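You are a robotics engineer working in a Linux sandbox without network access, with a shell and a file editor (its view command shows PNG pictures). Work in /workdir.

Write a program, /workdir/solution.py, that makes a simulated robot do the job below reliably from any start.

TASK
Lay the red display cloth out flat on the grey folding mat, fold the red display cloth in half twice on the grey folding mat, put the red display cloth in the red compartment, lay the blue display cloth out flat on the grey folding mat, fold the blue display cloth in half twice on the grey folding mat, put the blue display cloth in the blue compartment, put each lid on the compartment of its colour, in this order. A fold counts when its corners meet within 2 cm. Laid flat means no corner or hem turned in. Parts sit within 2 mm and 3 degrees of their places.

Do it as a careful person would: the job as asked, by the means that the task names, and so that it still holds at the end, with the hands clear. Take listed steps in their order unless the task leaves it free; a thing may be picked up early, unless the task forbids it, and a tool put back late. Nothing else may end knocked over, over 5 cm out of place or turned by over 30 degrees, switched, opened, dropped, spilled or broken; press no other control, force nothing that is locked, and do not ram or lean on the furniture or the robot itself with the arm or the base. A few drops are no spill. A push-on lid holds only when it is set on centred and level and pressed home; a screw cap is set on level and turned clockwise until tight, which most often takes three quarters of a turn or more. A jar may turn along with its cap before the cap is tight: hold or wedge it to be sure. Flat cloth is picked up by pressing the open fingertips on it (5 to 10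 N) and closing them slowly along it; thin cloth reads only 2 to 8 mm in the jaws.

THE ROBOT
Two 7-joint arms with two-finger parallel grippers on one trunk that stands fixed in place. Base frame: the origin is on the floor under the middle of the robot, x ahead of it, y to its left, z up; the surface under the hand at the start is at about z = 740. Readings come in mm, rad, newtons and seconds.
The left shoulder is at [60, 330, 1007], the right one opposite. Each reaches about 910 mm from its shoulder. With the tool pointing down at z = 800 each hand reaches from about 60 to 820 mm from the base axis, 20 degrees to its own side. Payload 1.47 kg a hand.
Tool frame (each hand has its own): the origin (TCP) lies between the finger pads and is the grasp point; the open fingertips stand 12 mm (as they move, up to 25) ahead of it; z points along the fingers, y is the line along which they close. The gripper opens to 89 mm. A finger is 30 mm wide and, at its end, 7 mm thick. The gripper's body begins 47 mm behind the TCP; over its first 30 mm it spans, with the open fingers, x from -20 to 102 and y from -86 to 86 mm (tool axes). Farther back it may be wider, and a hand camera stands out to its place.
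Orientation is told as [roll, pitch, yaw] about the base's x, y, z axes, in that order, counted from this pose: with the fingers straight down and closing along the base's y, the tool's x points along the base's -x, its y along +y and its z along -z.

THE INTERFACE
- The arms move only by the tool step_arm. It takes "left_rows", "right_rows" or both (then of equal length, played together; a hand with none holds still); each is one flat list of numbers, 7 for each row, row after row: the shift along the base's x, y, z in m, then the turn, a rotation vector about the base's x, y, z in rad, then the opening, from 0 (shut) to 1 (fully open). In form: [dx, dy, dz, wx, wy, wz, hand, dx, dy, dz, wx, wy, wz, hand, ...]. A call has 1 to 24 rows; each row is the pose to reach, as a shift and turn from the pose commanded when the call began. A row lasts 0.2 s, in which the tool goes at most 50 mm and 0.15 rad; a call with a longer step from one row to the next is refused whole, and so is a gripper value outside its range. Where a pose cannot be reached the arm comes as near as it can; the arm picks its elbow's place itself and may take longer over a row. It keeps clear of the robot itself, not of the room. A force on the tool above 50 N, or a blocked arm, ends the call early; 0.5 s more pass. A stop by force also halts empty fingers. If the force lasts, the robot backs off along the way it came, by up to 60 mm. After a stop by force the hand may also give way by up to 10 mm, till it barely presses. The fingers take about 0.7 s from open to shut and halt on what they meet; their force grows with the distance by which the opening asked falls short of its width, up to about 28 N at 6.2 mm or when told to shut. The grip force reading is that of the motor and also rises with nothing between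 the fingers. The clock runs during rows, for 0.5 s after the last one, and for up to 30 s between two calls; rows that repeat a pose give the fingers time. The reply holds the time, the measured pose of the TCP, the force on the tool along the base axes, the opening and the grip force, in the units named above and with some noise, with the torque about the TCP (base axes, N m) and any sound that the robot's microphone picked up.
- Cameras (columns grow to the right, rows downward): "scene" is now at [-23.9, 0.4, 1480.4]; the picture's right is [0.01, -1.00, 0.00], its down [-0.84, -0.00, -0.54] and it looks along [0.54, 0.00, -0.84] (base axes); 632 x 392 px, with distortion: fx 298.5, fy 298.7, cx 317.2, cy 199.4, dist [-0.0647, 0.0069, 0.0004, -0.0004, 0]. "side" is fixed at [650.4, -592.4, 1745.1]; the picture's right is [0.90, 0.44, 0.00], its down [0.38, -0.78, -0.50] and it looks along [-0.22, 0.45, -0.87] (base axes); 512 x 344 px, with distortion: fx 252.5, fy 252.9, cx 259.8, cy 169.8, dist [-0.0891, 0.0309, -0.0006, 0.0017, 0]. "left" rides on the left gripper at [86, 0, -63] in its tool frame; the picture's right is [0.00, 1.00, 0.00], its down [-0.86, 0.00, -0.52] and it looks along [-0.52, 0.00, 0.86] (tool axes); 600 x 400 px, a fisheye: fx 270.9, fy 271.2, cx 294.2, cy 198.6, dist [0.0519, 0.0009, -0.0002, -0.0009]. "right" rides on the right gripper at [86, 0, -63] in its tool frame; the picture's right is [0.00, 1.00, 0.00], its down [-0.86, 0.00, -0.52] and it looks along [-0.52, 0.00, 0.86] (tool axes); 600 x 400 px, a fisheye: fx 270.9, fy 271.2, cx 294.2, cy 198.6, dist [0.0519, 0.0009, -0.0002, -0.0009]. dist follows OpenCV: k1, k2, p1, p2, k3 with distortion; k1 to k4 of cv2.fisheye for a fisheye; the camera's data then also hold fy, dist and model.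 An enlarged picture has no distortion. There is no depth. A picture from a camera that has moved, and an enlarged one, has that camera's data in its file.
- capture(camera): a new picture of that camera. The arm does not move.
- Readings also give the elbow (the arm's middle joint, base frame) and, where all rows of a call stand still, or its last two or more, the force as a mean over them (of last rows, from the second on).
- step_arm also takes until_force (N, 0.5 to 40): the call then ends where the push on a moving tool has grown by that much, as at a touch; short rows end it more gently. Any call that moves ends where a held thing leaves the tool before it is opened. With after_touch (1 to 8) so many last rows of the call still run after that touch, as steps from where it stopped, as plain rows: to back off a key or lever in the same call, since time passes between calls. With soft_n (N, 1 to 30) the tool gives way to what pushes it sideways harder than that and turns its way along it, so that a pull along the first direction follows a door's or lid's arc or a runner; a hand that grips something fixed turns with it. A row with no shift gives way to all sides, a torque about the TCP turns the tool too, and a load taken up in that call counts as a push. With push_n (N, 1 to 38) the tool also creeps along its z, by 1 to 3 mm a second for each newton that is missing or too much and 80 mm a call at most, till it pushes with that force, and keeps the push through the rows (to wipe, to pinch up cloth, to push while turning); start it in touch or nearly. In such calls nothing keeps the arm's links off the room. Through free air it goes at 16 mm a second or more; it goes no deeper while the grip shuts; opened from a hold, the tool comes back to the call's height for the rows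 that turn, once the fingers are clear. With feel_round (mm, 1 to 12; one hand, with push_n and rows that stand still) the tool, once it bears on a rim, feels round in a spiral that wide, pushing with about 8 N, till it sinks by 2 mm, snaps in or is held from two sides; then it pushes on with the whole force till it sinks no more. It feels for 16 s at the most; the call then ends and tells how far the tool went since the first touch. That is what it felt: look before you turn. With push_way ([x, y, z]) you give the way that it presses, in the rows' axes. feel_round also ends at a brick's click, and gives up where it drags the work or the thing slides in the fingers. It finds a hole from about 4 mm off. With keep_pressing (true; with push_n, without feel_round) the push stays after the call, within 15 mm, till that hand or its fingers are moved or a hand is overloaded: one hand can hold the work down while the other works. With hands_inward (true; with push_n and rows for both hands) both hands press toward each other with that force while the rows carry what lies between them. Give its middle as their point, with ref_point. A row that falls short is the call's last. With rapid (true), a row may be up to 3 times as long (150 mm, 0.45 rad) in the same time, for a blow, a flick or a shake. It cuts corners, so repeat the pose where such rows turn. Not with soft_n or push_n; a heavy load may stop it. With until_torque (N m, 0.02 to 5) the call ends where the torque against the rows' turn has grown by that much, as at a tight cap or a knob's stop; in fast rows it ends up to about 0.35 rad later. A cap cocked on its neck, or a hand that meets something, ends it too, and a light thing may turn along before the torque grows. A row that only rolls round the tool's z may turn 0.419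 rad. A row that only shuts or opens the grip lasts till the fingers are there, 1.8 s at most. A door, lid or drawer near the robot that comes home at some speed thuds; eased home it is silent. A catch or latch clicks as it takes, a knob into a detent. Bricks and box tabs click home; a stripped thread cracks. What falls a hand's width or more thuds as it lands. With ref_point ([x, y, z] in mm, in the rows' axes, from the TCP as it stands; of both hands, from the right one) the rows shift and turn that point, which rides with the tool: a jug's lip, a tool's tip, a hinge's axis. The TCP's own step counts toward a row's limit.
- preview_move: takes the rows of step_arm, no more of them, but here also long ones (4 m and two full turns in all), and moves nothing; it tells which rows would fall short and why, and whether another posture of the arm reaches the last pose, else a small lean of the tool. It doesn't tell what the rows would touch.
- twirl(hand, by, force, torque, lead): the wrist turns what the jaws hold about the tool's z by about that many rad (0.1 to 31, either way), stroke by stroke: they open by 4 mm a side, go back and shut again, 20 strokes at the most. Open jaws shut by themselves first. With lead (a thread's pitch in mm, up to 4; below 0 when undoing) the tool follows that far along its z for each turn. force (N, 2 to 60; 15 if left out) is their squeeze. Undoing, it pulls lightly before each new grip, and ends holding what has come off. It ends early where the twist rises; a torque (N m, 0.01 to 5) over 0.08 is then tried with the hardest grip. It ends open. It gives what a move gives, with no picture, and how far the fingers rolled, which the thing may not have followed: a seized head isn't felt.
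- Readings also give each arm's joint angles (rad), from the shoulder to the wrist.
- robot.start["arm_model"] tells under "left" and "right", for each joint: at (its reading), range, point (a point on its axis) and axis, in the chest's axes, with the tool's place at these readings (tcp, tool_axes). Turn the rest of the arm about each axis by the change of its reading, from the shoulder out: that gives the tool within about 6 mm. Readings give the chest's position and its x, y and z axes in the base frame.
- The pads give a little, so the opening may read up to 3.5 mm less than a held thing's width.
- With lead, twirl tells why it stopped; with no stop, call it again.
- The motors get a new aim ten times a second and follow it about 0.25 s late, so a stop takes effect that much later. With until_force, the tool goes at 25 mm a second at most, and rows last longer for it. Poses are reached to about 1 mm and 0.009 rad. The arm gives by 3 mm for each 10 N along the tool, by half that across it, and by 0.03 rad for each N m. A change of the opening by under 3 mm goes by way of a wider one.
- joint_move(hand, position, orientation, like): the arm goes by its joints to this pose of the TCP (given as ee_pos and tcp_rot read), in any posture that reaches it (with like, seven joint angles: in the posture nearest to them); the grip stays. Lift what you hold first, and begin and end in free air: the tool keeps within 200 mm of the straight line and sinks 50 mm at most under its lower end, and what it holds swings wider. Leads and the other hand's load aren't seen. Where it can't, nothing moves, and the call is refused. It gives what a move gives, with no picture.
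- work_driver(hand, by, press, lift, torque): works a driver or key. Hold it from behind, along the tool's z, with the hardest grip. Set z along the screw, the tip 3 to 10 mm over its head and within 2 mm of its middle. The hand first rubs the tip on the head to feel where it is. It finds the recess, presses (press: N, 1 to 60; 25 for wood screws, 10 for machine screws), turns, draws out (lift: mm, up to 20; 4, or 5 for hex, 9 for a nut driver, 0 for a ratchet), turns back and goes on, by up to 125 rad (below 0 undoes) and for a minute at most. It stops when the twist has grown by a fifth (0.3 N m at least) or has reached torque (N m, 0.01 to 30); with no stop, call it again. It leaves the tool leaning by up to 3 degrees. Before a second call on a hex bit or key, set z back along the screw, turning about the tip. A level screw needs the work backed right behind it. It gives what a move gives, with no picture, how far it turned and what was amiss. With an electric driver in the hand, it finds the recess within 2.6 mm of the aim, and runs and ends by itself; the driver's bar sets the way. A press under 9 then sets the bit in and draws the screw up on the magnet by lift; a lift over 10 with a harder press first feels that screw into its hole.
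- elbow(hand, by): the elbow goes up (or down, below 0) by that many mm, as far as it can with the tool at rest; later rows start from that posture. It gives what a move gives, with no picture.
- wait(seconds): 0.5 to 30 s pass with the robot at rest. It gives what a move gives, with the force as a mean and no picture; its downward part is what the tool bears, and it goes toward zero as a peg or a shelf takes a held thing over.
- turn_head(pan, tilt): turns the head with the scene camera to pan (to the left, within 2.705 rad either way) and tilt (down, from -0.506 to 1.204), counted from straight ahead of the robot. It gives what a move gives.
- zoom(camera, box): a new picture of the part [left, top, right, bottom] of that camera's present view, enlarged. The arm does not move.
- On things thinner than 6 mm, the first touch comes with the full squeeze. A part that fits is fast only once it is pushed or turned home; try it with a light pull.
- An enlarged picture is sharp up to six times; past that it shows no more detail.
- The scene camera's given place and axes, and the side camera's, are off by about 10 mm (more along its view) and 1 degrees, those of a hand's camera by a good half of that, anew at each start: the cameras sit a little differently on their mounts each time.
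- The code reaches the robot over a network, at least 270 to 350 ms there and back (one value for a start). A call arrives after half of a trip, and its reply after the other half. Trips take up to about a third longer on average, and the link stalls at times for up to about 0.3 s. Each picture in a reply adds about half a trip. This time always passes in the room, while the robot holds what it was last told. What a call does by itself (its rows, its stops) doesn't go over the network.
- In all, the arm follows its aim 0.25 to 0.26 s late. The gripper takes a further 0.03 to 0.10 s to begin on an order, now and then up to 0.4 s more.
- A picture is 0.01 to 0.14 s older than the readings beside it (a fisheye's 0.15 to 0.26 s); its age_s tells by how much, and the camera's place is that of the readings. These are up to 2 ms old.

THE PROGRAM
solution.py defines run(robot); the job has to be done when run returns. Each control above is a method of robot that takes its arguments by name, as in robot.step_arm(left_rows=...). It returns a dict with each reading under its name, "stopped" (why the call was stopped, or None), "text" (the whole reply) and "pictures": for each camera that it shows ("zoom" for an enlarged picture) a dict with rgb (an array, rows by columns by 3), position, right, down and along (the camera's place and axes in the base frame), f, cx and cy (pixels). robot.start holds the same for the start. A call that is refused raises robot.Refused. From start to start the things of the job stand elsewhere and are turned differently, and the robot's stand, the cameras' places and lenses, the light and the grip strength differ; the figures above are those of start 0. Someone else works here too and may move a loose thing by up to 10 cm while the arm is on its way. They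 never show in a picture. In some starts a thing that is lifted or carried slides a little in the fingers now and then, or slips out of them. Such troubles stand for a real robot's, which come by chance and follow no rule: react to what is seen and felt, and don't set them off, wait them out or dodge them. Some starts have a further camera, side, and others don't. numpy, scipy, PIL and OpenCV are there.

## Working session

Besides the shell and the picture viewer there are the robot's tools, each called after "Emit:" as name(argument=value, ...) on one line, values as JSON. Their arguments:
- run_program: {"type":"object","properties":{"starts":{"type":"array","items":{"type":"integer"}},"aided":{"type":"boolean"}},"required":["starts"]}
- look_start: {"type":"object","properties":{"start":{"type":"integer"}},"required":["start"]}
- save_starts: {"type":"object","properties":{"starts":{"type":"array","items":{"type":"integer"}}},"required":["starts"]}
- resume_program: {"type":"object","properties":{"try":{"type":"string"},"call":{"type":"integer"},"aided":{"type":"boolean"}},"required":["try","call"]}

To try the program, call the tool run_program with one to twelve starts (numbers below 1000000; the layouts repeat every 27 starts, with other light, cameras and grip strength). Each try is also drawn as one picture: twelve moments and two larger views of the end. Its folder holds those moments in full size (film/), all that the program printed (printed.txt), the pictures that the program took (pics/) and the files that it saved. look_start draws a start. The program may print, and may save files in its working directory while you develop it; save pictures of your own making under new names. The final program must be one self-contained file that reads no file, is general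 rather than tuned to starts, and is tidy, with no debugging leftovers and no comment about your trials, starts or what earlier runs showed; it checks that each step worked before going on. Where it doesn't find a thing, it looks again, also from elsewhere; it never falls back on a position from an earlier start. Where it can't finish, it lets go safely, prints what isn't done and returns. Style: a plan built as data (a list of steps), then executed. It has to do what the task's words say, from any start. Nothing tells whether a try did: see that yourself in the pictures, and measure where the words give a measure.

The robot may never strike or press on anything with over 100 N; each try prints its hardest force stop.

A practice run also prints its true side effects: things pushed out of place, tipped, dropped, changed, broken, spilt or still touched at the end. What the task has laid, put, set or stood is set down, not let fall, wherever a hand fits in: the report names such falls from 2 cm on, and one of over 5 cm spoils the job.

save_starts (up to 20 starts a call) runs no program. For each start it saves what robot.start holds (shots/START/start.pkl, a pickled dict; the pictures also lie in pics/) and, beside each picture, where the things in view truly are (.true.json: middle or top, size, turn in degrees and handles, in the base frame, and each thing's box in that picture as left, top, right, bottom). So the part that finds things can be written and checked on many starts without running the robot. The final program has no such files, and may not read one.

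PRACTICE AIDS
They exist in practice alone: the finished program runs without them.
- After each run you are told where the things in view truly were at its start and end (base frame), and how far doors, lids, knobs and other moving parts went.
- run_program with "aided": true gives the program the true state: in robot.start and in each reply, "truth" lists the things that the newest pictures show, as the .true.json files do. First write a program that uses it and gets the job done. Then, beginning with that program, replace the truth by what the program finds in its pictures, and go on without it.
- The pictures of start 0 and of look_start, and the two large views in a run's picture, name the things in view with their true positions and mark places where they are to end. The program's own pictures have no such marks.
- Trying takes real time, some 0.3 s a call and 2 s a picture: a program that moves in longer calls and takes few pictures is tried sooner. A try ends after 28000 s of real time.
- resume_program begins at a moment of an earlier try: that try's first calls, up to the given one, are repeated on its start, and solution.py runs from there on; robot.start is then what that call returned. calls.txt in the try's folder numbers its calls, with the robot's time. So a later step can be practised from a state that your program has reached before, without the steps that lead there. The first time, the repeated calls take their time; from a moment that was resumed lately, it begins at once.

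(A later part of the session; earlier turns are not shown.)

```bash
cd /workdir; ls; wc -l dev/head.py dev/motion.py dev/vision.py dev/cloth.py dev/job.py dev/plan.py; cat dev/head.py dev/plan.py
```

```text
__pycache__
build.sh
dev
dump.py
mont.py
pics
runs
shots
solution.py
start0
   72 dev/head.py
  234 dev/motion.py
  374 dev/vision.py
  180 dev/cloth.py
  640 dev/job.py
   35 dev/plan.py
 1535 total
"""Flattens, folds and boxes two display cloths, then puts the lids on their compartments.

Lengths are in mm and angles in rad, in the robot's base frame.
"""
from collections import Counter, namedtuple
from contextlib import suppress
from copy import copy
from itertools import permutations, product

import cv2
import numpy as np
from scipy.ndimage import gaussian_filter1d, minimum_filter1d
from scipy.optimize import least_squares
from scipy.signal import find_peaks
from scipy.spatial.distance import cdist, pdist
from scipy.spatial.transform import Rotation

# The things of the job
COLOURS = ("red", "blue")
TABLE_Z = 740.0
MAT_SIZE, MAT_Z = (400.0, 330.0), TABLE_Z + 2
BOX_SIZE, BOX_FLOOR, BOX_TOP = (352.0, 176.0), TABLE_Z + 6, TABLE_Z + 44
COMPARTMENT_SIDE, COMPARTMENT_AT = 164.0, {"red": (-88.0, 0.0), "blue": (88.0, 0.0)}
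INLAY_SIDE, LID_THICKNESS, PLUG_DEPTH = 149.0, 12.0, 6.0
CLOTH_SIDE, CORNERS_MEET = 250.0, 20.0
CLEAR_Z = TABLE_Z + 95

# The robot
HANDS = ("left", "right")
SIDE = {"left": 1.0, "right": -1.0}
OTHER = {"left": "right", "right": "left", "red": "blue", "blue": "red"}
FULL_OPENING, FINGER_AHEAD, FINGER_WIDTH, FINGER_THICKNESS = 89.0, 26.0, 30.0, 7.0
CAMERA_AT = np.array([86.0, 0.0, -63.0])
CAMERA_AXES = np.array([[0.0, 1.0, 0.0], [-0.857, 0.0, -0.516], [-0.516, 0.0, 0.857]])
WRIST_BEHIND, WRIST_ASIDE, WRIST_REACH, WRIST_ROLL = 247.0, 76.0, 634.0, 2.55
NEAREST_REACH, WOUND_UP = 265.0, 0.7
HAND_BALLS = np.array([[0, 0, 5, 32], [0, 35, -55, 32], [0, -35, -55, 32], [0, 0, -110, 54], [0, 0, -165, 54],
                       [0, 0, -215, 54], [0, 0, -265, 62], [86, 0, -63, 26], [66, 0, -105, 24], [-62, 0, -150, 28]])
ROW_TIME, ROW_TURN, ROWS_PER_CALL = 0.2, 0.14, 24


class Setback(Exception):
    """A step did not work out."""


class Unfolded(Setback):
    """The cloth has lost its shape and has to be laid out anew."""


def unit(v):
    v = np.asarray(v, float)
    return v / max(np.linalg.norm(v), 1e-9)


def distance(a, b):
    return float(np.linalg.norm(np.subtract(a, b)))


def heading(v):
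    return float(np.arctan2(v[1], v[0]))


def towards(angle):
    return np.array([np.cos(angle), np.sin(angle)])


def across(v):
    return np.array([-v[1], v[0]])


def wrap(angle, period=2 * np.pi):
    return (angle + period / 2) % period - period / 2


# ---------------------------------------------------------------- the plan

# back tells how many steps to go back when the cloth has come unfolded.
Step = namedtuple("Step", "words action arguments tries back")

PLAN = [
    Step("find the mat and the box", Job.survey, (), 3, 0),
    *(step for colour in COLOURS for step in (
        Step(f"lay the {colour} cloth out flat on the mat", Job.lay_flat, (colour,), 4, 0),
        Step(f"fold the {colour} cloth in half", Job.fold_once, (colour,), 6, 1),
        Step(f"fold the {colour} cloth in half again", Job.fold_again, (colour,), 6, 2),
        Step(f"put the {colour} cloth in the {colour} compartment", Job.stow, (colour,), 6, 3))),
    *(Step(f"put the {colour} lid on the {colour} compartment", Job.put_lid, (colour,), 6, 0) for colour in COLOURS),
]


def run(robot):
    job, done, setbacks = Job(robot), 0, Counter()
    while done < len(PLAN) and setbacks[done] < PLAN[done].tries:
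        step = PLAN[done]
        try:
            step.action(job, *step.arguments)
            print(f"Done: {step.words}.")
            done += 1
        except (Setback, robot.Refused) as setback:
            print(f"Could not {step.words}: {setback}.")
            job.let_go()
            setbacks[done] += 1
            if isinstance(setback, Unfolded) and setbacks[done] < step.tries:
                done -= step.back
    job.withdraw()
    for step in PLAN[done:]:
        print(f"Not done: {step.words}.")
```

```bash
cd /workdir; sed -n 1,420p dev/job.py
```

```text
# ---------------------------------------------------------------- the steps

HEAD_TURNS = ((0.0, 0.0), (0.45, 0.0), (-0.45, 0.0), (0.0, -0.3))
EMPTY_WIDTH, PROPPED_WIDTH, BUNCHED_WIDTH = 0.6, 6.8, 8.8
FLATTEN_ROUNDS = 12
BY_THE_SPINE = False
# A fold goes through stations, each a share of the way and a height. It ends with the hand leaning ahead by lean and the
# fingertips at height over the mat. lead, ahead and to the left, makes up for what the hem falls short when it is let go.
FOLD_RISE, FOLD_FALL = ((0.1, 36), (0.3, 72), (0.5, 84)), ((0.65, 76), (0.85, 46), (0.97, 20))
Fold = namedtuple("Fold", "layers lean height lead")
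FIRST_FOLD, SECOND_FOLD = Fold(2, 0.0, 10.4, (2, 1)), Fold(4, 0.85, 36, (5, -6))
FROM_OPEN_CORNER, OFF_THE_MIDDLE = 69, 22
# The folded cloth's way into the box: how far short of its place the hand is, and how high over the box's floor.
TO_THE_WALL, OVER_THE_WALL, DOWN_INSIDE = ((185, 41),), ((145, 60), (50, 62)), ((5, 36), (0, 10))
CAMERAS_OUT = {hand: SIDE[hand] * np.pi / 2 for hand in HANDS}
SEATED_Z = BOX_TOP + LID_THICKNESS - PLUG_DEPTH
LID_NUDGES = ((0, 0), (0, 0), (1, 1), (-1, -1), (1, -1), (-1, 1))


class Job:
    """The steps of the plan. Each one checks its result and raises Setback if that isn't right."""

    def __init__(self, robot):
        self.robot = robot
        self.arms = Arms(robot)
        self.eyes = Eyes(robot, self.arms)
        self.mat = self.box = self.work = self.cloth = self.view = self.lid_taken_at = None
        self.cloth_outline, self.times_laid = {}, Counter()

    # Finding things

    def head_views(self, xy):
        """Views from the head, the first one aimed at xy and the others round it."""
        for pan, tilt in HEAD_TURNS:
            aim = np.array([heading(xy) + pan, min(np.arctan2(740, np.linalg.norm(xy)), 1.15) + tilt])
            if distance(aim, self.arms.reading["head pan, tilt"]) > 0.1:
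                self.arms.reading = self.robot.turn_head(pan=float(aim[0]), tilt=float(aim[1]))
            yield self.eyes.look("scene")

    def overviews(self, xy, hand):
        """Wide views of the table round xy: from the head, from the hand, then from the head again as it turns."""
        from_head = self.head_views(self.mat.xy)
        yield next(from_head)
        for facing in (-0.8, 0.8):
            yield self.look_down(xy, hand=hand, height=450, facing=self.arms.bearing(hand, xy) + facing)
        yield from from_head

    def look_down(self, xy, radius=None, hand=None, height=410, facing=None, offset=(0.0, 0.0)):
        arms = self.arms
        hand = hand or min(HANDS, key=lambda hand: arms.range_to(hand, xy))
        if facing is None:
            facing = np.clip(arms.pose[hand].facing, arms.bearing(hand, xy) - 1.8, arms.bearing(hand, xy) + 1.8)
        arms.travel({hand: arms.vantage(hand, xy, height, facing, offset), OTHER[hand]: arms.aside(OTHER[hand], xy)})
        return self.eyes.look(hand, ring(xy, radius) if radius else None)

    def survey(self):
        """Finds the mat and uses it to true up the cameras and the fingertips' height."""
        arms = self.arms
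        ahead = np.array([540.0, 0.0])
        arms.travel({hand: arms.aside(hand, ahead).shifted(z=100) for hand in HANDS})
        for view in self.head_views(ahead):
            mat = find_mat(view)
            if mat:
                break
        else:
            raise Setback("the mat is not to be seen")
        pictures = [("scene", self.eyes.look("scene", ring(mat.xy, 290)).picture)]
        for hand in HANDS:
            bearing = arms.bearing(hand, mat.xy)
            for facing in bearing + np.sign(arms.pose[hand].facing - bearing) * np.array([2.0, 0.0, -2.0]):
                pictures.append((hand, self.look_down(mat.xy, 260, hand, 390, facing, 150 * towards(facing)).picture))
        self.mat, seen = self.eyes.calibrate(pictures, mat)
        if min(seen) < 0.3:
            raise Setback("the cameras do not agree about the mat")
        self.work = Spot(*self.mat.at(np.clip(self.mat.local((480, 0)), (-46, -12), (35, 5))), self.mat.yaw)
        hover = {hand: Pose(self.work.at((-60, SIDE[hand] * 95)), MAT_Z + 12, SIDE[hand] * 1.4, opening=30) for hand in HANDS}
        arms.travel(hover)
        for hand, pose in hover.items():
            if not arms.attempt({hand: pose.shifted(z=-24)}, speed=8, until_force=3):
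                raise Setback("the mat was not felt")
            arms.height_error[hand] += arms.pose[hand].z - MAT_Z
            arms.take_bearings([hand])
            arms.move({hand: pose})
        self.see_box()

    def search_cloth(self, colour):
        self.clear_view(self.mat.xy)
        for view in self.overviews(self.mat.at((0, 250)), "left"):
            found = {each_colour: find_cloth(view, each_colour, self.mat.xy, 600, 3, self.box) for each_colour in COLOURS}
            self.cloth_outline.update({name: outline for name, outline in found.items() if outline is not None})
            if found[colour] is not None:
                return found[colour].mean(axis=0)
        raise Setback(f"the {colour} cloth is not to be seen")

    def see_cloth(self, colour, near=None, radius=215, **vantage):
        """Looks at the cloth from above, and searches for it if it is not wholly within the radius."""
        for _ in range(4):
            near = self.search_cloth(colour) if near is None else near
            view = self.look_down(near, radius, **vantage)
            outline = find_cloth(view, colour, near, radius + 20, 1, self.box)
            if outline is not None and np.linalg.norm(outline - near, axis=1).max() < radius:
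                self.cloth_outline[colour], self.cloth, self.view = outline, Cloth(outline), view
                return self.cloth
            near, radius = None if outline is None else enclosing(outline)[0].xy, 230
        raise Setback(f"the {colour} cloth is not to be seen as a whole")

    def see_box(self, hand="right"):
        """Measures the box from above, and searches for it if it is not where it was."""
        for _ in range(3):
            if self.box is None:
                self.clear_view(self.mat.at((0, -200)))
                sights = (find_box(view, self.mat.xy) for view in self.overviews(self.mat.at((0, -280)), hand))
                self.box = next((box for box, seen in sights if seen > 0.55), None)
            if self.box:
                view = self.look_down(self.box.xy, 230, hand, 380, self.facing_along(hand, self.box.xy, self.box.yaw + np.pi / 2))
                box, seen = BOX.fit(view, self.box)
                self.box = box if seen > 0.65 else None
            if self.box:
                return view
        raise Setback("the box is not to be seen")

    def box_stands(self):
        """Whether the head still sees the box where it was measured."""
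        box, seen = BOX.fit(self.eyes.look("scene", ring(self.box.xy, 230)), self.box, (10, 4))
        return seen > 0.3 and distance(box.xy, self.box.xy) < 5 and abs(box.yaw - self.box.yaw) < 0.03

    def clear_view(self, xy):
        self.arms.travel({hand: self.arms.aside(hand, xy).shifted(z=130) for hand in HANDS})

    def facing_along(self, hand, xy, direction):
        bearing = self.arms.bearing(hand, xy)
        options = [facing for facing in direction + np.pi * np.arange(-3, 4) if abs(facing - bearing) < WRIST_ROLL - 0.3]
        return min(options, key=lambda facing: abs(facing - self.arms.pose[hand].facing))

    # Handling cloth

    def ground(self, xy):
        return MAT_Z if (np.abs(self.mat.local(xy)) < MAT.size / 2 + 22).all() else TABLE_Z

    def astride(self, grip, facing):
        """The pose with one finger on the cloth and the other beside its hem."""
        depth, margin, _, tilt, _ = grip.pinch
        xy = grip.xy + grip.inward * (depth - margin) / 2
        facing += wrap(heading(grip.inward) + np.pi / 2 - facing, np.pi)
        return Pose(xy, self.ground(xy), facing, tilt * grip.inward, depth + margin)

    @staticmethod
    def closed(grip, pose):
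        """The pose in which the fingers meet that began astride the grip."""
        return pose.shifted(grip.inward * pose.opening * (grip.pinch.meet - 0.5)).but(opening=3.3, lean=grip.inward * grip.pinch.last_tilt)

    def effort(self, hand, grip, pose):
        """How awkward a pinch is for the arm; infinite if it is too much so, or if the box or the mat's edge is in the way."""
        rock = self.arms.rock(hand, [pose, self.closed(grip, pose)])
        fits = (rock is not None and self.arms.range_to(hand, pose.xy) > NEAREST_REACH and self.arms.can_face(hand, pose)
                and not self.stubs_on_box(grip, pose) and not self.stubs_on_mat(grip))
        return 6 * np.linalg.norm(rock) if fits else np.inf

    def stubs_on_box(self, grip, pose):
        room = 20 + 25 * np.abs(self.box.axes @ grip.inward)
        return grip.pinch != PLEAT and (np.abs(self.box.local(pose.xy)) < BOX.size / 2 + room).all()

    def stubs_on_mat(self, grip):
        """Whether the inner finger would begin on the table and run into the mat's edge."""
        first, last = ((np.abs(self.mat.local(grip.xy + depth * grip.inward + np.outer((-0.5, 0.5), FINGER_WIDTH * across(grip.inward))))
                        - MAT.size / 2).max(axis=1).min() for depth in (grip.pinch.depth, -grip.pinch.margin))
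        return first > -5 and last < min(4, first - 3)

    def deal_out(self, grips):
        """Gives the grips to the hands. Returns the grips and poses by hand, or None if the arms can't take them."""
        options = []
        if len(grips) == 1:
            for hand, extra in (("left", 0), ("right", 4)):
                pose = self.astride(grips[0], self.facing_along(hand, grips[0].xy, heading(grips[0].inward) + np.pi / 2))
                options.append((self.effort(hand, grips[0], pose) + extra, {hand: grips[0]}, {hand: pose}))
        for (left, right), cameras_out in product(permutations(grips, 2), product((1, -1), repeat=2)):
            turn = wrap(heading(left.xy - right.xy) - np.pi / 2)
            dealt = {"left": left, "right": right}
            poses = {hand: self.astride(dealt[hand], turn + out * SIDE[hand] * np.pi / 2) for hand, out in zip(HANDS, cameras_out)}
            if abs(turn) < 2.0 and self.arms.clearance(poses) > 14:
                effort = sum(self.effort(hand, dealt[hand], poses[hand]) for hand in HANDS)
                with suppress(Setback):
                    if effort < np.inf and self.arms.route(self.pinch_stages(dealt, poses)[0]):
                        options.append((effort + abs(turn) - 0.3 * sum(cameras_out), dealt, poses))
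        effort, *best = min(options, key=lambda option: option[0], default=(np.inf,))
        return best if effort < np.inf else None

    def pinch_stages(self, grips, poses):
        """The poses of a pinch, each by hand: above the cloth, pressed on it, and with the fingers met."""
        arms = self.arms
        above, pressed, met = {}, {}, {}
        for hand, pose in poses.items():
            stages = [pose, pose, self.closed(grips[hand], pose)]
            rock = arms.rock(hand, stages)
            if rock is None or self.stubs_on_box(grips[hand], pose):
                raise Unfolded("the cloth lies out of reach")
            press = -2 - arms.range_to(hand, pose.xy) / 130
            above[hand], pressed[hand], met[hand] = (stage.but(lean=stage.lean + rock).shifted(30 * rock, z)
                                                     for stage, z in zip(stages, (20, press, press)))
        return above, pressed, met

    def pinch(self, grips, poses, lift=24):
        """Presses the fingers down astride the hem, closes them slowly and lifts it a little."""
        arms = self.arms
        above, pressed, met = self.pinch_stages(grips, poses)
        arms.travel({**{OTHER[hand]: arms.aside(OTHER[hand], pose.xy) for hand, pose in poses.items()}, **above})
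        arms.take_bearings(poses)
        shut = each(met, lambda pose: pose.but(opening=0).shifted(z=1))
        stopped = arms.attempt((pressed, 5), (met, max(pose.opening for pose in poses.values()) / 4),
                               (each(met, lambda pose: pose.shifted(z=0.5)), 2), (shut, 2))
        for shift in (3, 6, -3):
            propped = {hand: pose.shifted(grips[hand].inward * shift) for hand, pose in met.items()
                       if arms.width(hand) > PROPPED_WIDTH and grips[hand].pinch.meet == 0}
            if stopped or propped:
                shut.update(each(propped, lambda pose: pose.but(opening=0)))
                stopped = arms.attempt(({**shut, **each(propped, lambda pose: pose.but(opening=17).shifted(z=1))}, 3), (shut, 4))
        raised = {hand: pose.shifted(grips[hand].inward * 12 * abs(grips[hand].pinch.meet - 0.5), lift) for hand, pose in shut.items()}
        if arms.attempt(raised, speed=80):
            arms.move(raised, least_rows=2)
        self.check_holding(poses)

    def check_holding(self, hands):
        if min(map(self.arms.width, hands)) < EMPTY_WIDTH:
            raise Setback("the cloth is not in the fingers")

    def release(self, hands, away, opening=16):
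        """Opens the fingers a little and draws them off the hem."""
        self.check_holding(hands)
        opened = {hand: self.arms.pose[hand].shifted(3 * away).but(opening=opening) for hand in hands}
        self.arms.move((opened, 3), (each(opened, lambda pose: pose.shifted(8 * away - 35 * pose.lean, 40 - 20 * np.linalg.norm(pose.lean))), 3))

    def stroke(self, hems, facings, layers, length=40):
        """Pins the cloth with one finger while the other one, just clear of it, strokes the hem out flat."""
        arms = self.arms

        def spread(opening, clear=1.7 + 0.5 * layers):
            lean = clear / (opening + FINGER_THICKNESS + 2)
            return {hand: Pose(hem.xy + hem.inward * (length + 11 - opening / 2), MAT_Z + 1.6 * layers - 2.2,
                               self.astride(hem, facings[hand]).facing, -lean * hem.inward, opening) for hand, hem in hems.items()}

        above = each(spread(4), lambda pose: pose.shifted(z=34))
        if max(distance(pose.xy, arms.pose[hand].xy) for hand, pose in above.items()) < 90:
            arms.move(above, least_rows=3)
        else:
            arms.travel({**{OTHER[hand]: arms.aside(OTHER[hand], pose.xy) for hand, pose in above.items()}, **above})
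        arms.take_bearings(hems)
        lifting = (each(spread(length + wider), lambda pose: pose.shifted(z=z)) for wider, z in ((0, 8), (6, 18), (6, 36)))
        arms.move((spread(4), 4), spread(12), spread(26), spread(length), spread(length, 0), (spread(length, 0), 4), *lifting, least_rows=2)

    def smooth_corners(self, cloth):
        near_right, far_right, far_left, near_left = cloth.corners()
        for corners in ((far_left, near_right), (near_left, far_right)):
            hems = {hand: Grip(corner, unit(cloth.middle - corner)) for hand, corner in zip(HANDS, corners)}
            self.stroke(hems, CAMERAS_OUT, 1)

    def let_go(self):
        """Sets down whatever the hands still hold, a lid where it came from and cloth on the mat, and opens them."""
        arms = self.arms
        holding = {hand: pose for hand, pose in arms.pose.items() if pose.opening == 0 and arms.width(hand) >= EMPTY_WIDTH}
        with suppress(Setback, self.robot.Refused):
            if holding and self.lid_taken_at:
                arms.travel({"right": self.lid_taken_at.shifted(z=15)})
                arms.attempt({"right": self.lid_taken_at.shifted(z=-2)}, speed=20, until_force=4)
            elif holding:
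                inward = self.mat.axes[1] * max(0, -110 - min(self.mat.local(pose.xy)[1] for pose in holding.values()))
                if inward.any():
                    arms.travel(each(arms.pose, lambda pose: pose.shifted(inward).but(z=max(pose.z, CLEAR_Z))))
                arms.attempt(each(holding, lambda pose: pose.shifted(inward).but(z=MAT_Z + 12)), speed=120)
        self.lid_taken_at = None
        arms.attempt(each(arms.pose, lambda pose: pose.but(opening=max(pose.opening, 40)).shifted(z=4)), least_rows=3)

    # Laying out flat

    def lay_flat(self, colour):
        """Hangs the cloth from ever better grips and drags it down on the mat till it lies flat."""
        near, let_go, spreads, misses = None, [], [], 0
        for done in range(FLATTEN_ROUNDS):
            cloth = self.see_cloth(colour, near)
            if self.in_the_way(OTHER[colour]):
                self.pull_aside(OTHER[colour])
                cloth = self.see_cloth(colour)
            if cloth.lies_open() and self.on_mat(cloth):
                self.smooth_corners(cloth)
                cloth = self.see_cloth(colour, cloth.middle)
                if cloth.lies_flat(max(0, done - 6)) and self.on_mat(cloth):
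                    self.times_laid[colour] += 1
                    return
            options = cloth.pairs(let_go, spreads) + cloth.single_grips([*let_go, *self.cloth_outline.get(OTHER[colour], [])[::10]])
            grips, poses = self.first_to_suit(options, deeper(HEM, misses % 4))
            try:
                spreads = spreads + [cloth.spread] if len(grips) == 2 else []
                self.pinch(grips, poses)
                near, let_go = self.spread_out() if len(grips) == 2 else self.drag_out(colour, *grips)
                misses = 0
            except Setback as setback:
                print(f"Trying again: {setback}.")
                near = np.mean([self.arms.pose[hand].xy for hand in grips] + [cloth.middle], axis=0)
                let_go, misses = [grip.xy for grip in grips.values()] * 2, misses + 1
                self.let_go()
        raise Setback(f"the {colour} cloth does not come flat")

    def first_to_suit(self, options, pinch=HEM):
        for grips in options:
            dealt = self.deal_out([grip._replace(pinch=pinch) for grip in grips])
            if dealt:
                return dealt
        raise Setback("the cloth lies out of reach")

    def in_the_way(self, colour):
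        """Whether the last look showed a cloth that is still to be done on the middle of the mat."""
        top = TopView(self.view, self.work.at((10, 0)), 145, MAT_Z, 3)
        return colour in self.cloth_outline and any(True for _ in top.patches(colour, 300))

    def pull_aside(self, colour):
        cloth = self.see_cloth(colour)
        grips, poses = self.first_to_suit(sorted(cloth.single_grips([]), key=lambda option: -option[0].xy[1]))
        self.pinch(grips, poses)
        for hand in grips:
            held = self.arms.pose[hand].but(lean=(0, 0))
            goal = held.but(xy=self.work.at((110, 420 if hand == "left" else 200)), z=MAT_Z + 12)
            self.arms.move({hand: held.shifted(z=60)}, {hand: goal.shifted(z=60), OTHER[hand]: self.arms.aside(OTHER[hand], goal.xy)},
                           {hand: goal})
        self.let_go()

    def on_mat(self, cloth, leeway=60):
        """Whether the cloth lies on the mat, and squarely enough before the robot to be folded."""
        turn = wrap(cloth.yaw - self.work.yaw, np.pi / 2)
        return (np.abs(self.mat.local(cloth.outline)) < MAT.size / 2).all() and abs(turn) < 0.3 and distance(cloth.middle, self.work.xy) < leeway

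    def drag_out(self, colour, hand):
        """Hangs the cloth from one hand and trails it across the mat. Returns its middle and where it was let go."""
        def crowding(lane):
            other = self.cloth_outline.get(OTHER[colour])
            room = np.inf if other is None else cdist(np.linspace(*lane, 9), other).min()
            return max(0, 120 - room) + max(0, self.arms.range_to(hand, lane[1]) - 680) + max(0, 330 - self.arms.range_to(hand, lane[0]))

        side = SIDE[hand]
        start, end = min(((self.mat.at((a, 65 + side * 195)), self.mat.at((b, 65 - side * 160)))
                          for a in (-60, -100, -140, -20, 20) for b in (-40, -90, -140)), key=crowding)
        way = unit(end - start)
        held = self.arms.pose[hand].but(lean=(0, 0))
        hanging = held.but(xy=start, z=MAT_Z + 1.5 * CLOTH_SIDE, facing=self.facing_along(hand, (start + end) / 2, heading(way) + np.pi / 2))
        self.arms.move({hand: held.shifted(z=120)},
                       {hand: held.blend(hanging, 0.4).but(z=hanging.z), OTHER[hand]: self.arms.aside(OTHER[hand], end)},
                       {hand: hanging})
        self.check_holding([hand])
        self.arms.move({hand: hanging.but(xy=start + 15 * way, z=hanging.z - 60)},
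                       {hand: hanging.but(xy=end, z=MAT_Z + 8)}, speed=220)
        self.release([hand], way)
        return end - 0.6 * CLOTH_SIDE * way, [end + 15 * way]

    def spread_out(self):
        """Stretches the cloth between the hands and trails it toward the robot. Returns as drag_out does."""
        arms, work = self.arms, self.work
        held = dict(arms.pose)
        middle, gap = (held["left"].xy + held["right"].xy) / 2, held["left"].xy - held["right"].xy
        turn, span, aside = wrap(work.yaw + np.pi / 2 - heading(gap)), np.linalg.norm(gap) - 8, 0.0
        facings = {hand: pose.facing + turn + wrap(work.yaw + np.pi / 2 - pose.facing - turn, np.pi) for hand, pose in held.items()}

        def abreast(ahead, height):
            return {hand: Pose(work.at((ahead, aside + SIDE[hand] * span / 2)), MAT_Z + height, facings[hand],
                               -SIDE[hand] * splay * work.axes[1]) for hand in HANDS}

        def swung(t):
            frame = Spot(*(middle + t * (work.xy - middle)), work.yaw - (1 - t) * turn)
            return {hand: held[hand].blend(pose, t).but(xy=frame.at((0, SIDE[hand] * span / 2)), z=pose.z - 200 * (1 - t) ** 2)
                    for hand, pose in abreast(0, 280).items()}

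        for splay in (0, 0.15, 0.3):
            swing = [swung(t) for t in np.linspace(0, 1, 6)]
            if arms.keeps_apart(arms.rows(swing)):
                break
        arms.move(*swing)
        self.check_holding(HANDS)
        narrowest, span = span, 1.45 * CLOTH_SIDE
        arms.attempt(abreast(0, 280), speed=22, until_force=2.5)
        self.check_holding(HANDS)
        span = max(narrowest, distance(arms.pose["left"].xy, arms.pose["right"].xy) - 8)
        end, aside = 22 - CLOTH_SIDE / 2, max(0.0, span - CLOTH_SIDE) / 2
        arms.move(abreast(10, 280), abreast(end + 300, 275), abreast(end + 285, 225), abreast(end + 55, 40), abreast(end, 15), speed=200)
        self.release(HANDS, -work.axes[0])
        return work.at((-15, aside)), [work.at((end - 15, aside + SIDE[hand] * (span / 2 + 15))) for hand in HANDS]

    # Folding

    def fold_over(self, colour, grips, poses, corners, flap, fold):
        """Pinches a hem and carries it in an arc onto the opposite corners, which are measured again on the way.

        corners tells by hand which one it holds and which one it aims at. flap is the length of hem in the fingers.
        Returns the corners that it has covered.
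        """
        arms = self.arms
        self.pinch(grips, poses)
        held = {hand: arms.pose[hand].but(lean=(0, 0)) for hand in poses}
        facings, way = each(held, lambda pose: pose.facing), unit(sum(grip.inward for grip in grips.values()))
        if max(map(arms.width, poses)) > BUNCHED_WIDTH:
            arms.move(each(held, lambda pose: pose.shifted(-6 * way).but(z=MAT_Z + 10)), least_rows=2)
            self.release(poses, -way, 22)
            self.stroke(grips, facings, fold.layers // 2, flap + 17)
            raise Setback("the hem has bunched up in the fingers")
        beside = {hand: across(way) * ((grips[hand].xy - own) @ across(way) + fold.lead[1]) + way * (fold.lead[0] - flap)
                  for hand, (own, _) in corners.items()}
        goals = {hand: aim + beside[hand] for hand, (_, aim) in corners.items()}

        def arc(stations):
            return [{hand: pose.but(xy=pose.xy + t * (goals[hand] - pose.xy), z=MAT_Z + z, lean=-way * fold.lean * np.clip(3 * t - 1.5, 0, 1))
                     for hand, pose in held.items()} for t, z in stations]

        arms.move(*arc(FOLD_RISE), speed=150)
        self.check_holding(poses)
        covered = {hand: find_corner(self.eyes.look(hand), colour, aim - 15 * way, self.cloth.yaw, aim - self.cloth.middle, self.box)
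                   for hand, (_, aim) in corners.items()}
        goals = {hand: corner + beside[hand] for hand, corner in covered.items()}
        radius = np.mean([distance(goals[hand], pose.xy) for hand, pose in held.items()]) / 2
        arms.move(*arc([(t, z) for t, z in FOLD_FALL if z > fold.height + 5]), speed=150)
        arms.take_bearings(poses)
        arms.move(*arc([(0.5 + np.sqrt(1 - (fold.height / radius) ** 2) / 2, fold.height)]), least_rows=2)
        self.release(poses, way, 12 + 2 * fold.layers)
```

```bash
cd /workdir; sed -n 421,900p dev/job.py
```

```text
        self.stroke({hand: Grip(goal + flap * way, -way) for hand, goal in goals.items()}, facings, fold.layers, flap + 17)
        return list(covered.values())

    def fold(self, colour, move, pinch, is_ready):
        """Makes the folding move, again if it fails and leaves the cloth as it was. Returns what the move returns."""
        for misses in range(4):
            try:
                return move(colour, deeper(pinch, misses % 3), *self.cloth.corners())
            except Setback as setback:
                print(f"Trying again: {setback}.")
                self.let_go()
            if not is_ready(self.see_cloth(colour, self.cloth.middle)) or not self.on_mat(self.cloth, 110):
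                break
        raise Unfolded(f"the {colour} cloth no longer lies ready for it")

    def check_corners(self, colour, cloth, view, corners, z, hidden=()):
        """Makes sure that the layers meet at the corners, with a margin that shrinks as the cloth is done over."""
        gap = max(cloth.gap(view, corner, z, hidden) for corner in corners)
        if gap > min(15 + 1.5 * self.times_laid[colour], CORNERS_MEET):
            raise Unfolded(f"the corners of the {colour} cloth are {gap:.0f} mm apart")

    def fold_once(self, colour):
        covered = self.fold(colour, self.halve, HEM, Cloth.lies_open)
        if not self.see_cloth(colour, self.cloth.middle).lies_halved():
            raise Unfolded(f"the {colour} cloth does not lie in half")
        self.check_corners(colour, self.cloth, self.view, (FAR_RIGHT, FAR_LEFT), MAT_Z + 1, covered)

    def fold_again(self, colour):
        covered = self.fold(colour, self.quarter, TWO_LAYERS, Cloth.lies_halved)
        self.see_packet(colour, covered[0] - self.mat.axes.sum(axis=0) * CLOTH_SIDE / 4, covered)
        self.press_spine()

    def see_packet(self, colour, near, hidden=()):
        """Looks at the twice folded cloth from above its open corner and makes sure that it is well folded."""
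        if not self.see_cloth(colour, near, 130, height=330, offset=(50, 70)).lies_quartered():
            raise Unfolded(f"the {colour} cloth does not lie in four")
        self.check_corners(colour, self.cloth, self.view, (FAR_LEFT,), MAT_Z + 1, hidden)

    def halve(self, colour, pinch, near_right, far_right, far_left, near_left):
        grips = {hand: self.cloth.side_grip(NEAR, SIDE[hand] * 15, pinch) for hand in HANDS}
        poses = {hand: self.astride(grip, CAMERAS_OUT[hand]) for hand, grip in grips.items()}
        corners = {"left": (near_left, far_left), "right": (near_right, far_right)}
        return self.fold_over(colour, grips, poses, corners, pinch.depth - 3, FIRST_FOLD)

    def quarter(self, colour, pinch, near_right, far_right, far_left, near_left):
        """Folds the right half onto the left one and strokes the open corner down."""
        grip = self.cloth.side_grip(RIGHT, -FROM_OPEN_CORNER, pinch)
        pose = self.astride(grip, 0)
        hand = "left" if self.effort("left", grip, pose) == 0 else "right"
        if hand == "right":
            self.arms.travel({"left": self.arms.aside("left", far_left)})
        covered = self.fold_over(colour, {hand: grip}, {hand: pose}, {hand: (far_right, far_left)}, pinch.depth, SECOND_FOLD)
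        corner = Grip(covered[0], unit(across(grip.inward) - grip.inward))
        self.stroke({hand: corner}, {hand: self.facing_along(hand, corner.xy, heading(corner.inward) + np.pi / 2)}, 4, 56)
        return covered

    def press_spine(self):
        """Runs the two fingers apart along the second crease, so that the folded cloth keeps its shape when carried."""
        arms = self.arms
        edge = self.cloth.side_grip(RIGHT, -56)
        xy = edge.xy + 9 * edge.inward
        hand = min(HANDS, key=lambda hand: arms.range_to(hand, self.cloth.middle))
        low = Pose(xy, MAT_Z + 5.4, self.facing_along(hand, xy, heading(edge.inward)), opening=4)
        arms.travel({hand: low.shifted(z=32), OTHER[hand]: arms.aside(OTHER[hand], xy)})
        arms.take_bearings([hand])
        arms.move(*(({hand: low.but(opening=opening).shifted(z=z)}, rows)
                    for opening, z, rows in ((4, 20, 1), (30, 0.5, 5), (84, 0, 8), (86, -1, 3), (86, 32, 3))))

    # Putting away

    def compartment(self, colour):
        return Spot(*self.box.at(COMPARTMENT_AT[colour]), self.box.yaw)

    def carry_packet(self, colour):
        """Takes the folded cloth by its spine and trails it over the box's wall into its compartment."""
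        arms, hand, size = self.arms, "right", self.cloth.sides()
        if BY_THE_SPINE:
            grip, off, bias = self.cloth.side_grip(RIGHT, size[RIGHT] / 2 + OFF_THE_MIDDLE, FOUR_LAYERS), OFF_THE_MIDDLE, -5
        else:
            grip, off, bias = self.cloth.side_grip(NEAR, size[NEAR] / 2 - 10, FOUR_LAYERS), -10, 2
        self.pinch({hand: grip}, {hand: self.astride(grip, 0 if BY_THE_SPINE else CAMERAS_OUT[hand])})

        def way(stations):
            goal, last = self.compartment(colour), grip.pinch.depth - size[FAR] / 2 - 9
            return [{hand: Pose(goal.at((off * (1 - min(short, 100) / 90) + bias, last + short)), BOX_FLOOR + z, goal.yaw)}
                    for short, z in stations]

        held, at_the_wall = arms.pose[hand], way(TO_THE_WALL)[0][hand]
        turning = [{hand: held.blend(at_the_wall, turn).but(xy=held.xy + (at_the_wall.xy - held.xy) * shares - back * grip.inward)}
                   for turn, shares, back in ((0.15, (0, 0.1), 14), (0.4, (0.05, 0.3), 24), (0.78, (0.4, 0.6), 15), (1, (0.85, 0.85), 0))]
        arms.move(*([] if BY_THE_SPINE else turning), *way(TO_THE_WALL), speed=100)
        if not self.box_stands():
            box, seen = find_box(self.eyes.look("scene", ring(self.box.xy, 330)), self.box.xy)
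            if seen < 0.4:
                raise Setback("the box has moved")
            self.box = box
            arms.move(*way(TO_THE_WALL), speed=100)
        self.check_holding([hand])
        arms.move(*way(OVER_THE_WALL), speed=100)
        arms.attempt(*way(DOWN_INSIDE), speed=100, until_force=6)
        self.release([hand], -0.4 * self.box.axes[1], 26)

    def check_packet(self, colour):
        self.see_box()
        place = self.compartment(colour)
        view = self.look_down(place.xy, 135, "right", 330, 0.0, np.array([45 if BY_THE_SPINE else -45, 45]) @ place.axes)
        outline = find_packet(view, colour, place)
        if outline is None or not Cloth(outline).lies_quartered():
            raise Unfolded(f"the {colour} cloth does not lie folded in its compartment")
        self.check_corners(colour, Cloth(outline), view, (FAR_LEFT if BY_THE_SPINE else NEAR_LEFT,), BOX_FLOOR + 4)

    def take_out(self, colour):
        """Pinches up a cloth that lies badly in its compartment and trails it back onto the mat."""
        place = self.compartment(colour)
        for local in ((0, 0), (20, 35), (-25, 35)):
            grip = Grip(place.at(local), place.axes[0], PLEAT)
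            pose = self.astride(grip, self.facing_along("right", grip.xy, place.yaw + np.pi / 2)).but(z=BOX_FLOOR + 2)
            with suppress(Setback):
                self.pinch({"right": grip}, {"right": pose})
                self.arms.move({"right": self.arms.pose["right"].shifted(z=120)}, speed=120)
                self.drag_out(colour, "right")
                return

    def stow(self, colour):
        self.see_box()
        self.see_packet(colour, self.cloth.middle)
        self.carry_packet(colour)
        try:
            self.check_packet(colour)
        except Unfolded:
            self.take_out(colour)
            raise
        self.cloth_outline.pop(colour)

    # Lids

    def see_lid(self, colour):
        for view in self.overviews(self.box.at((0, -200)), "right"):
            lid = find_lid(view, colour, self.box.at((0, -150)), TABLE_Z + LID_THICKNESS)
            if lid:
                view = self.look_down(lid.xy, 190, "right", 300, self.arms.bearing("right", lid.xy))
                lid = find_lid(view, colour, lid.xy, np.clip(lid.z, TABLE_Z + LID_THICKNESS, BOX_TOP))
            if lid:
                return lid
        raise Setback(f"the {colour} lid is not to be seen")

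    def take_lid(self, lid):
        """Grips the lid by its knob, after a last look that it is still there, and lifts it. Returns it as lifted."""
        arms, hand = self.arms, "right"
        high = arms.reachable(hand, Pose(lid.xy, CLEAR_Z + 10, arms.bearing(hand, lid.xy), opening=60))
        arms.travel({hand: high.but(z=lid.z + 35)})
        close = lid.fit(self.eyes.look(hand))
        if close.seen < 0.4 or distance(close.middle, lid.middle) > 12:
            raise Setback(f"the {lid.colour} lid has moved")
        arms.take_bearings([hand])
        grasp = high.but(xy=close.xy, z=close.z + 2.5 + 30 * close.tilt, opening=45)
        self.lid_taken_at = grasp.but(opening=0)
        arms.move(({hand: grasp}, 4), ({hand: grasp.but(opening=18).shifted(z=0.4)}, 4), {hand: self.lid_taken_at})
        if arms.width(hand) < 12:
            raise Setback(f"the {lid.colour} lid's knob was missed")
        return self.carry_lid(close, close.moved((0, 0, 12), Rotation.identity()), speed=40)

    def carry_lid(self, lid, *goals, **options):
        """Moves the hand so that the lid in it goes through the goals. Returns where the lid then should be."""
        arms, hand = self.arms, "right"
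        arms.take_bearings([hand])
        start, waypoints = arms.pose[hand], []
        for goal in goals:
            turn = goal.turn * lid.turn.inv()
            waypoints.append({hand: Pose.of_tool(goal.middle + turn.apply(start.tcp - lid.middle), turn * start.rotation, start.facing, 0)})
        trouble = arms.attempt(*waypoints, **options)
        if arms.width(hand) < 12 or (trouble and "until_force" not in options):
            raise Setback(f"the {lid.colour} lid was not carried: {trouble}")
        end = arms.measured(hand)
        turn = end.rotation * start.rotation.inv()
        return lid.moved(end.tcp + turn.apply(lid.middle - start.tcp) - lid.middle, turn)

    def seat_lid(self, lid):
        """Lines the held lid up just over its compartment and presses it home."""
        def over_seat(height, nudge=(0, 0)):
            yaw = lid.yaw + wrap(self.box.yaw - lid.yaw, np.pi / 2)
            return Lid.level(lid.colour, Spot(*self.compartment(lid.colour).at(nudge), yaw), SEATED_Z + height)

        for nudge in LID_NUDGES:
            lid = self.carry_lid(lid, lid.moved((0, 0, SEATED_Z + 45 - lid.z), Rotation.identity()), over_seat(45), speed=130)
            if not self.box_stands():
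                back = dict(self.arms.pose)
                self.see_box("left")
                self.arms.travel(back)
                lid = self.carry_lid(lid.fit(self.eyes.look("right")), over_seat(45), speed=130)
            goal = over_seat(PLUG_DEPTH + 3, nudge)
            for _ in range(5):
                lid = lid.fit(self.eyes.look("right"))
                if distance(lid.xy, goal.xy) < 0.5 and abs(lid.z - goal.z) < 2 and (goal.turn * lid.turn.inv()).magnitude() < 0.012:
                    break
                lid = self.carry_lid(lid, goal, speed=40)
            lid = self.carry_lid(lid, over_seat(-6, nudge), speed=8, until_force=8).fit(self.eyes.look("right"))
            if lid.z < SEATED_Z + 2 and lid.tilt < 0.02:
                return
        raise Setback(f"the {lid.colour} lid does not go home")

    def lid_is_on(self, colour, view):
        seat = Lid.level(colour, self.compartment(colour), SEATED_Z)
        lid = seat.fit(view)
        return (lid.seen > 0.7 and distance(lid.xy, seat.xy) < 1.9 and -6 < lid.z - seat.z < 2
                and (lid.turn * seat.turn.inv()).magnitude() < 0.025)

    def put_lid(self, colour):
        if self.lid_is_on(colour, self.see_box()):
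            return
        self.seat_lid(self.take_lid(self.see_lid(colour)))
        opened = self.arms.pose["right"].but(opening=45).shifted(z=0.5)
        self.arms.move(({"right": opened}, 4), ({"right": opened.shifted(z=40)}, 3))
        self.lid_taken_at = None
        if not self.lid_is_on(colour, self.see_box()):
            raise Setback(f"the {colour} lid does not sit right")

    def withdraw(self):
        """Lifts the open hands clear of everything."""
        self.arms.attempt(each(self.arms.pose, lambda pose: pose.but(z=max(pose.z, TABLE_Z + 200))))
```

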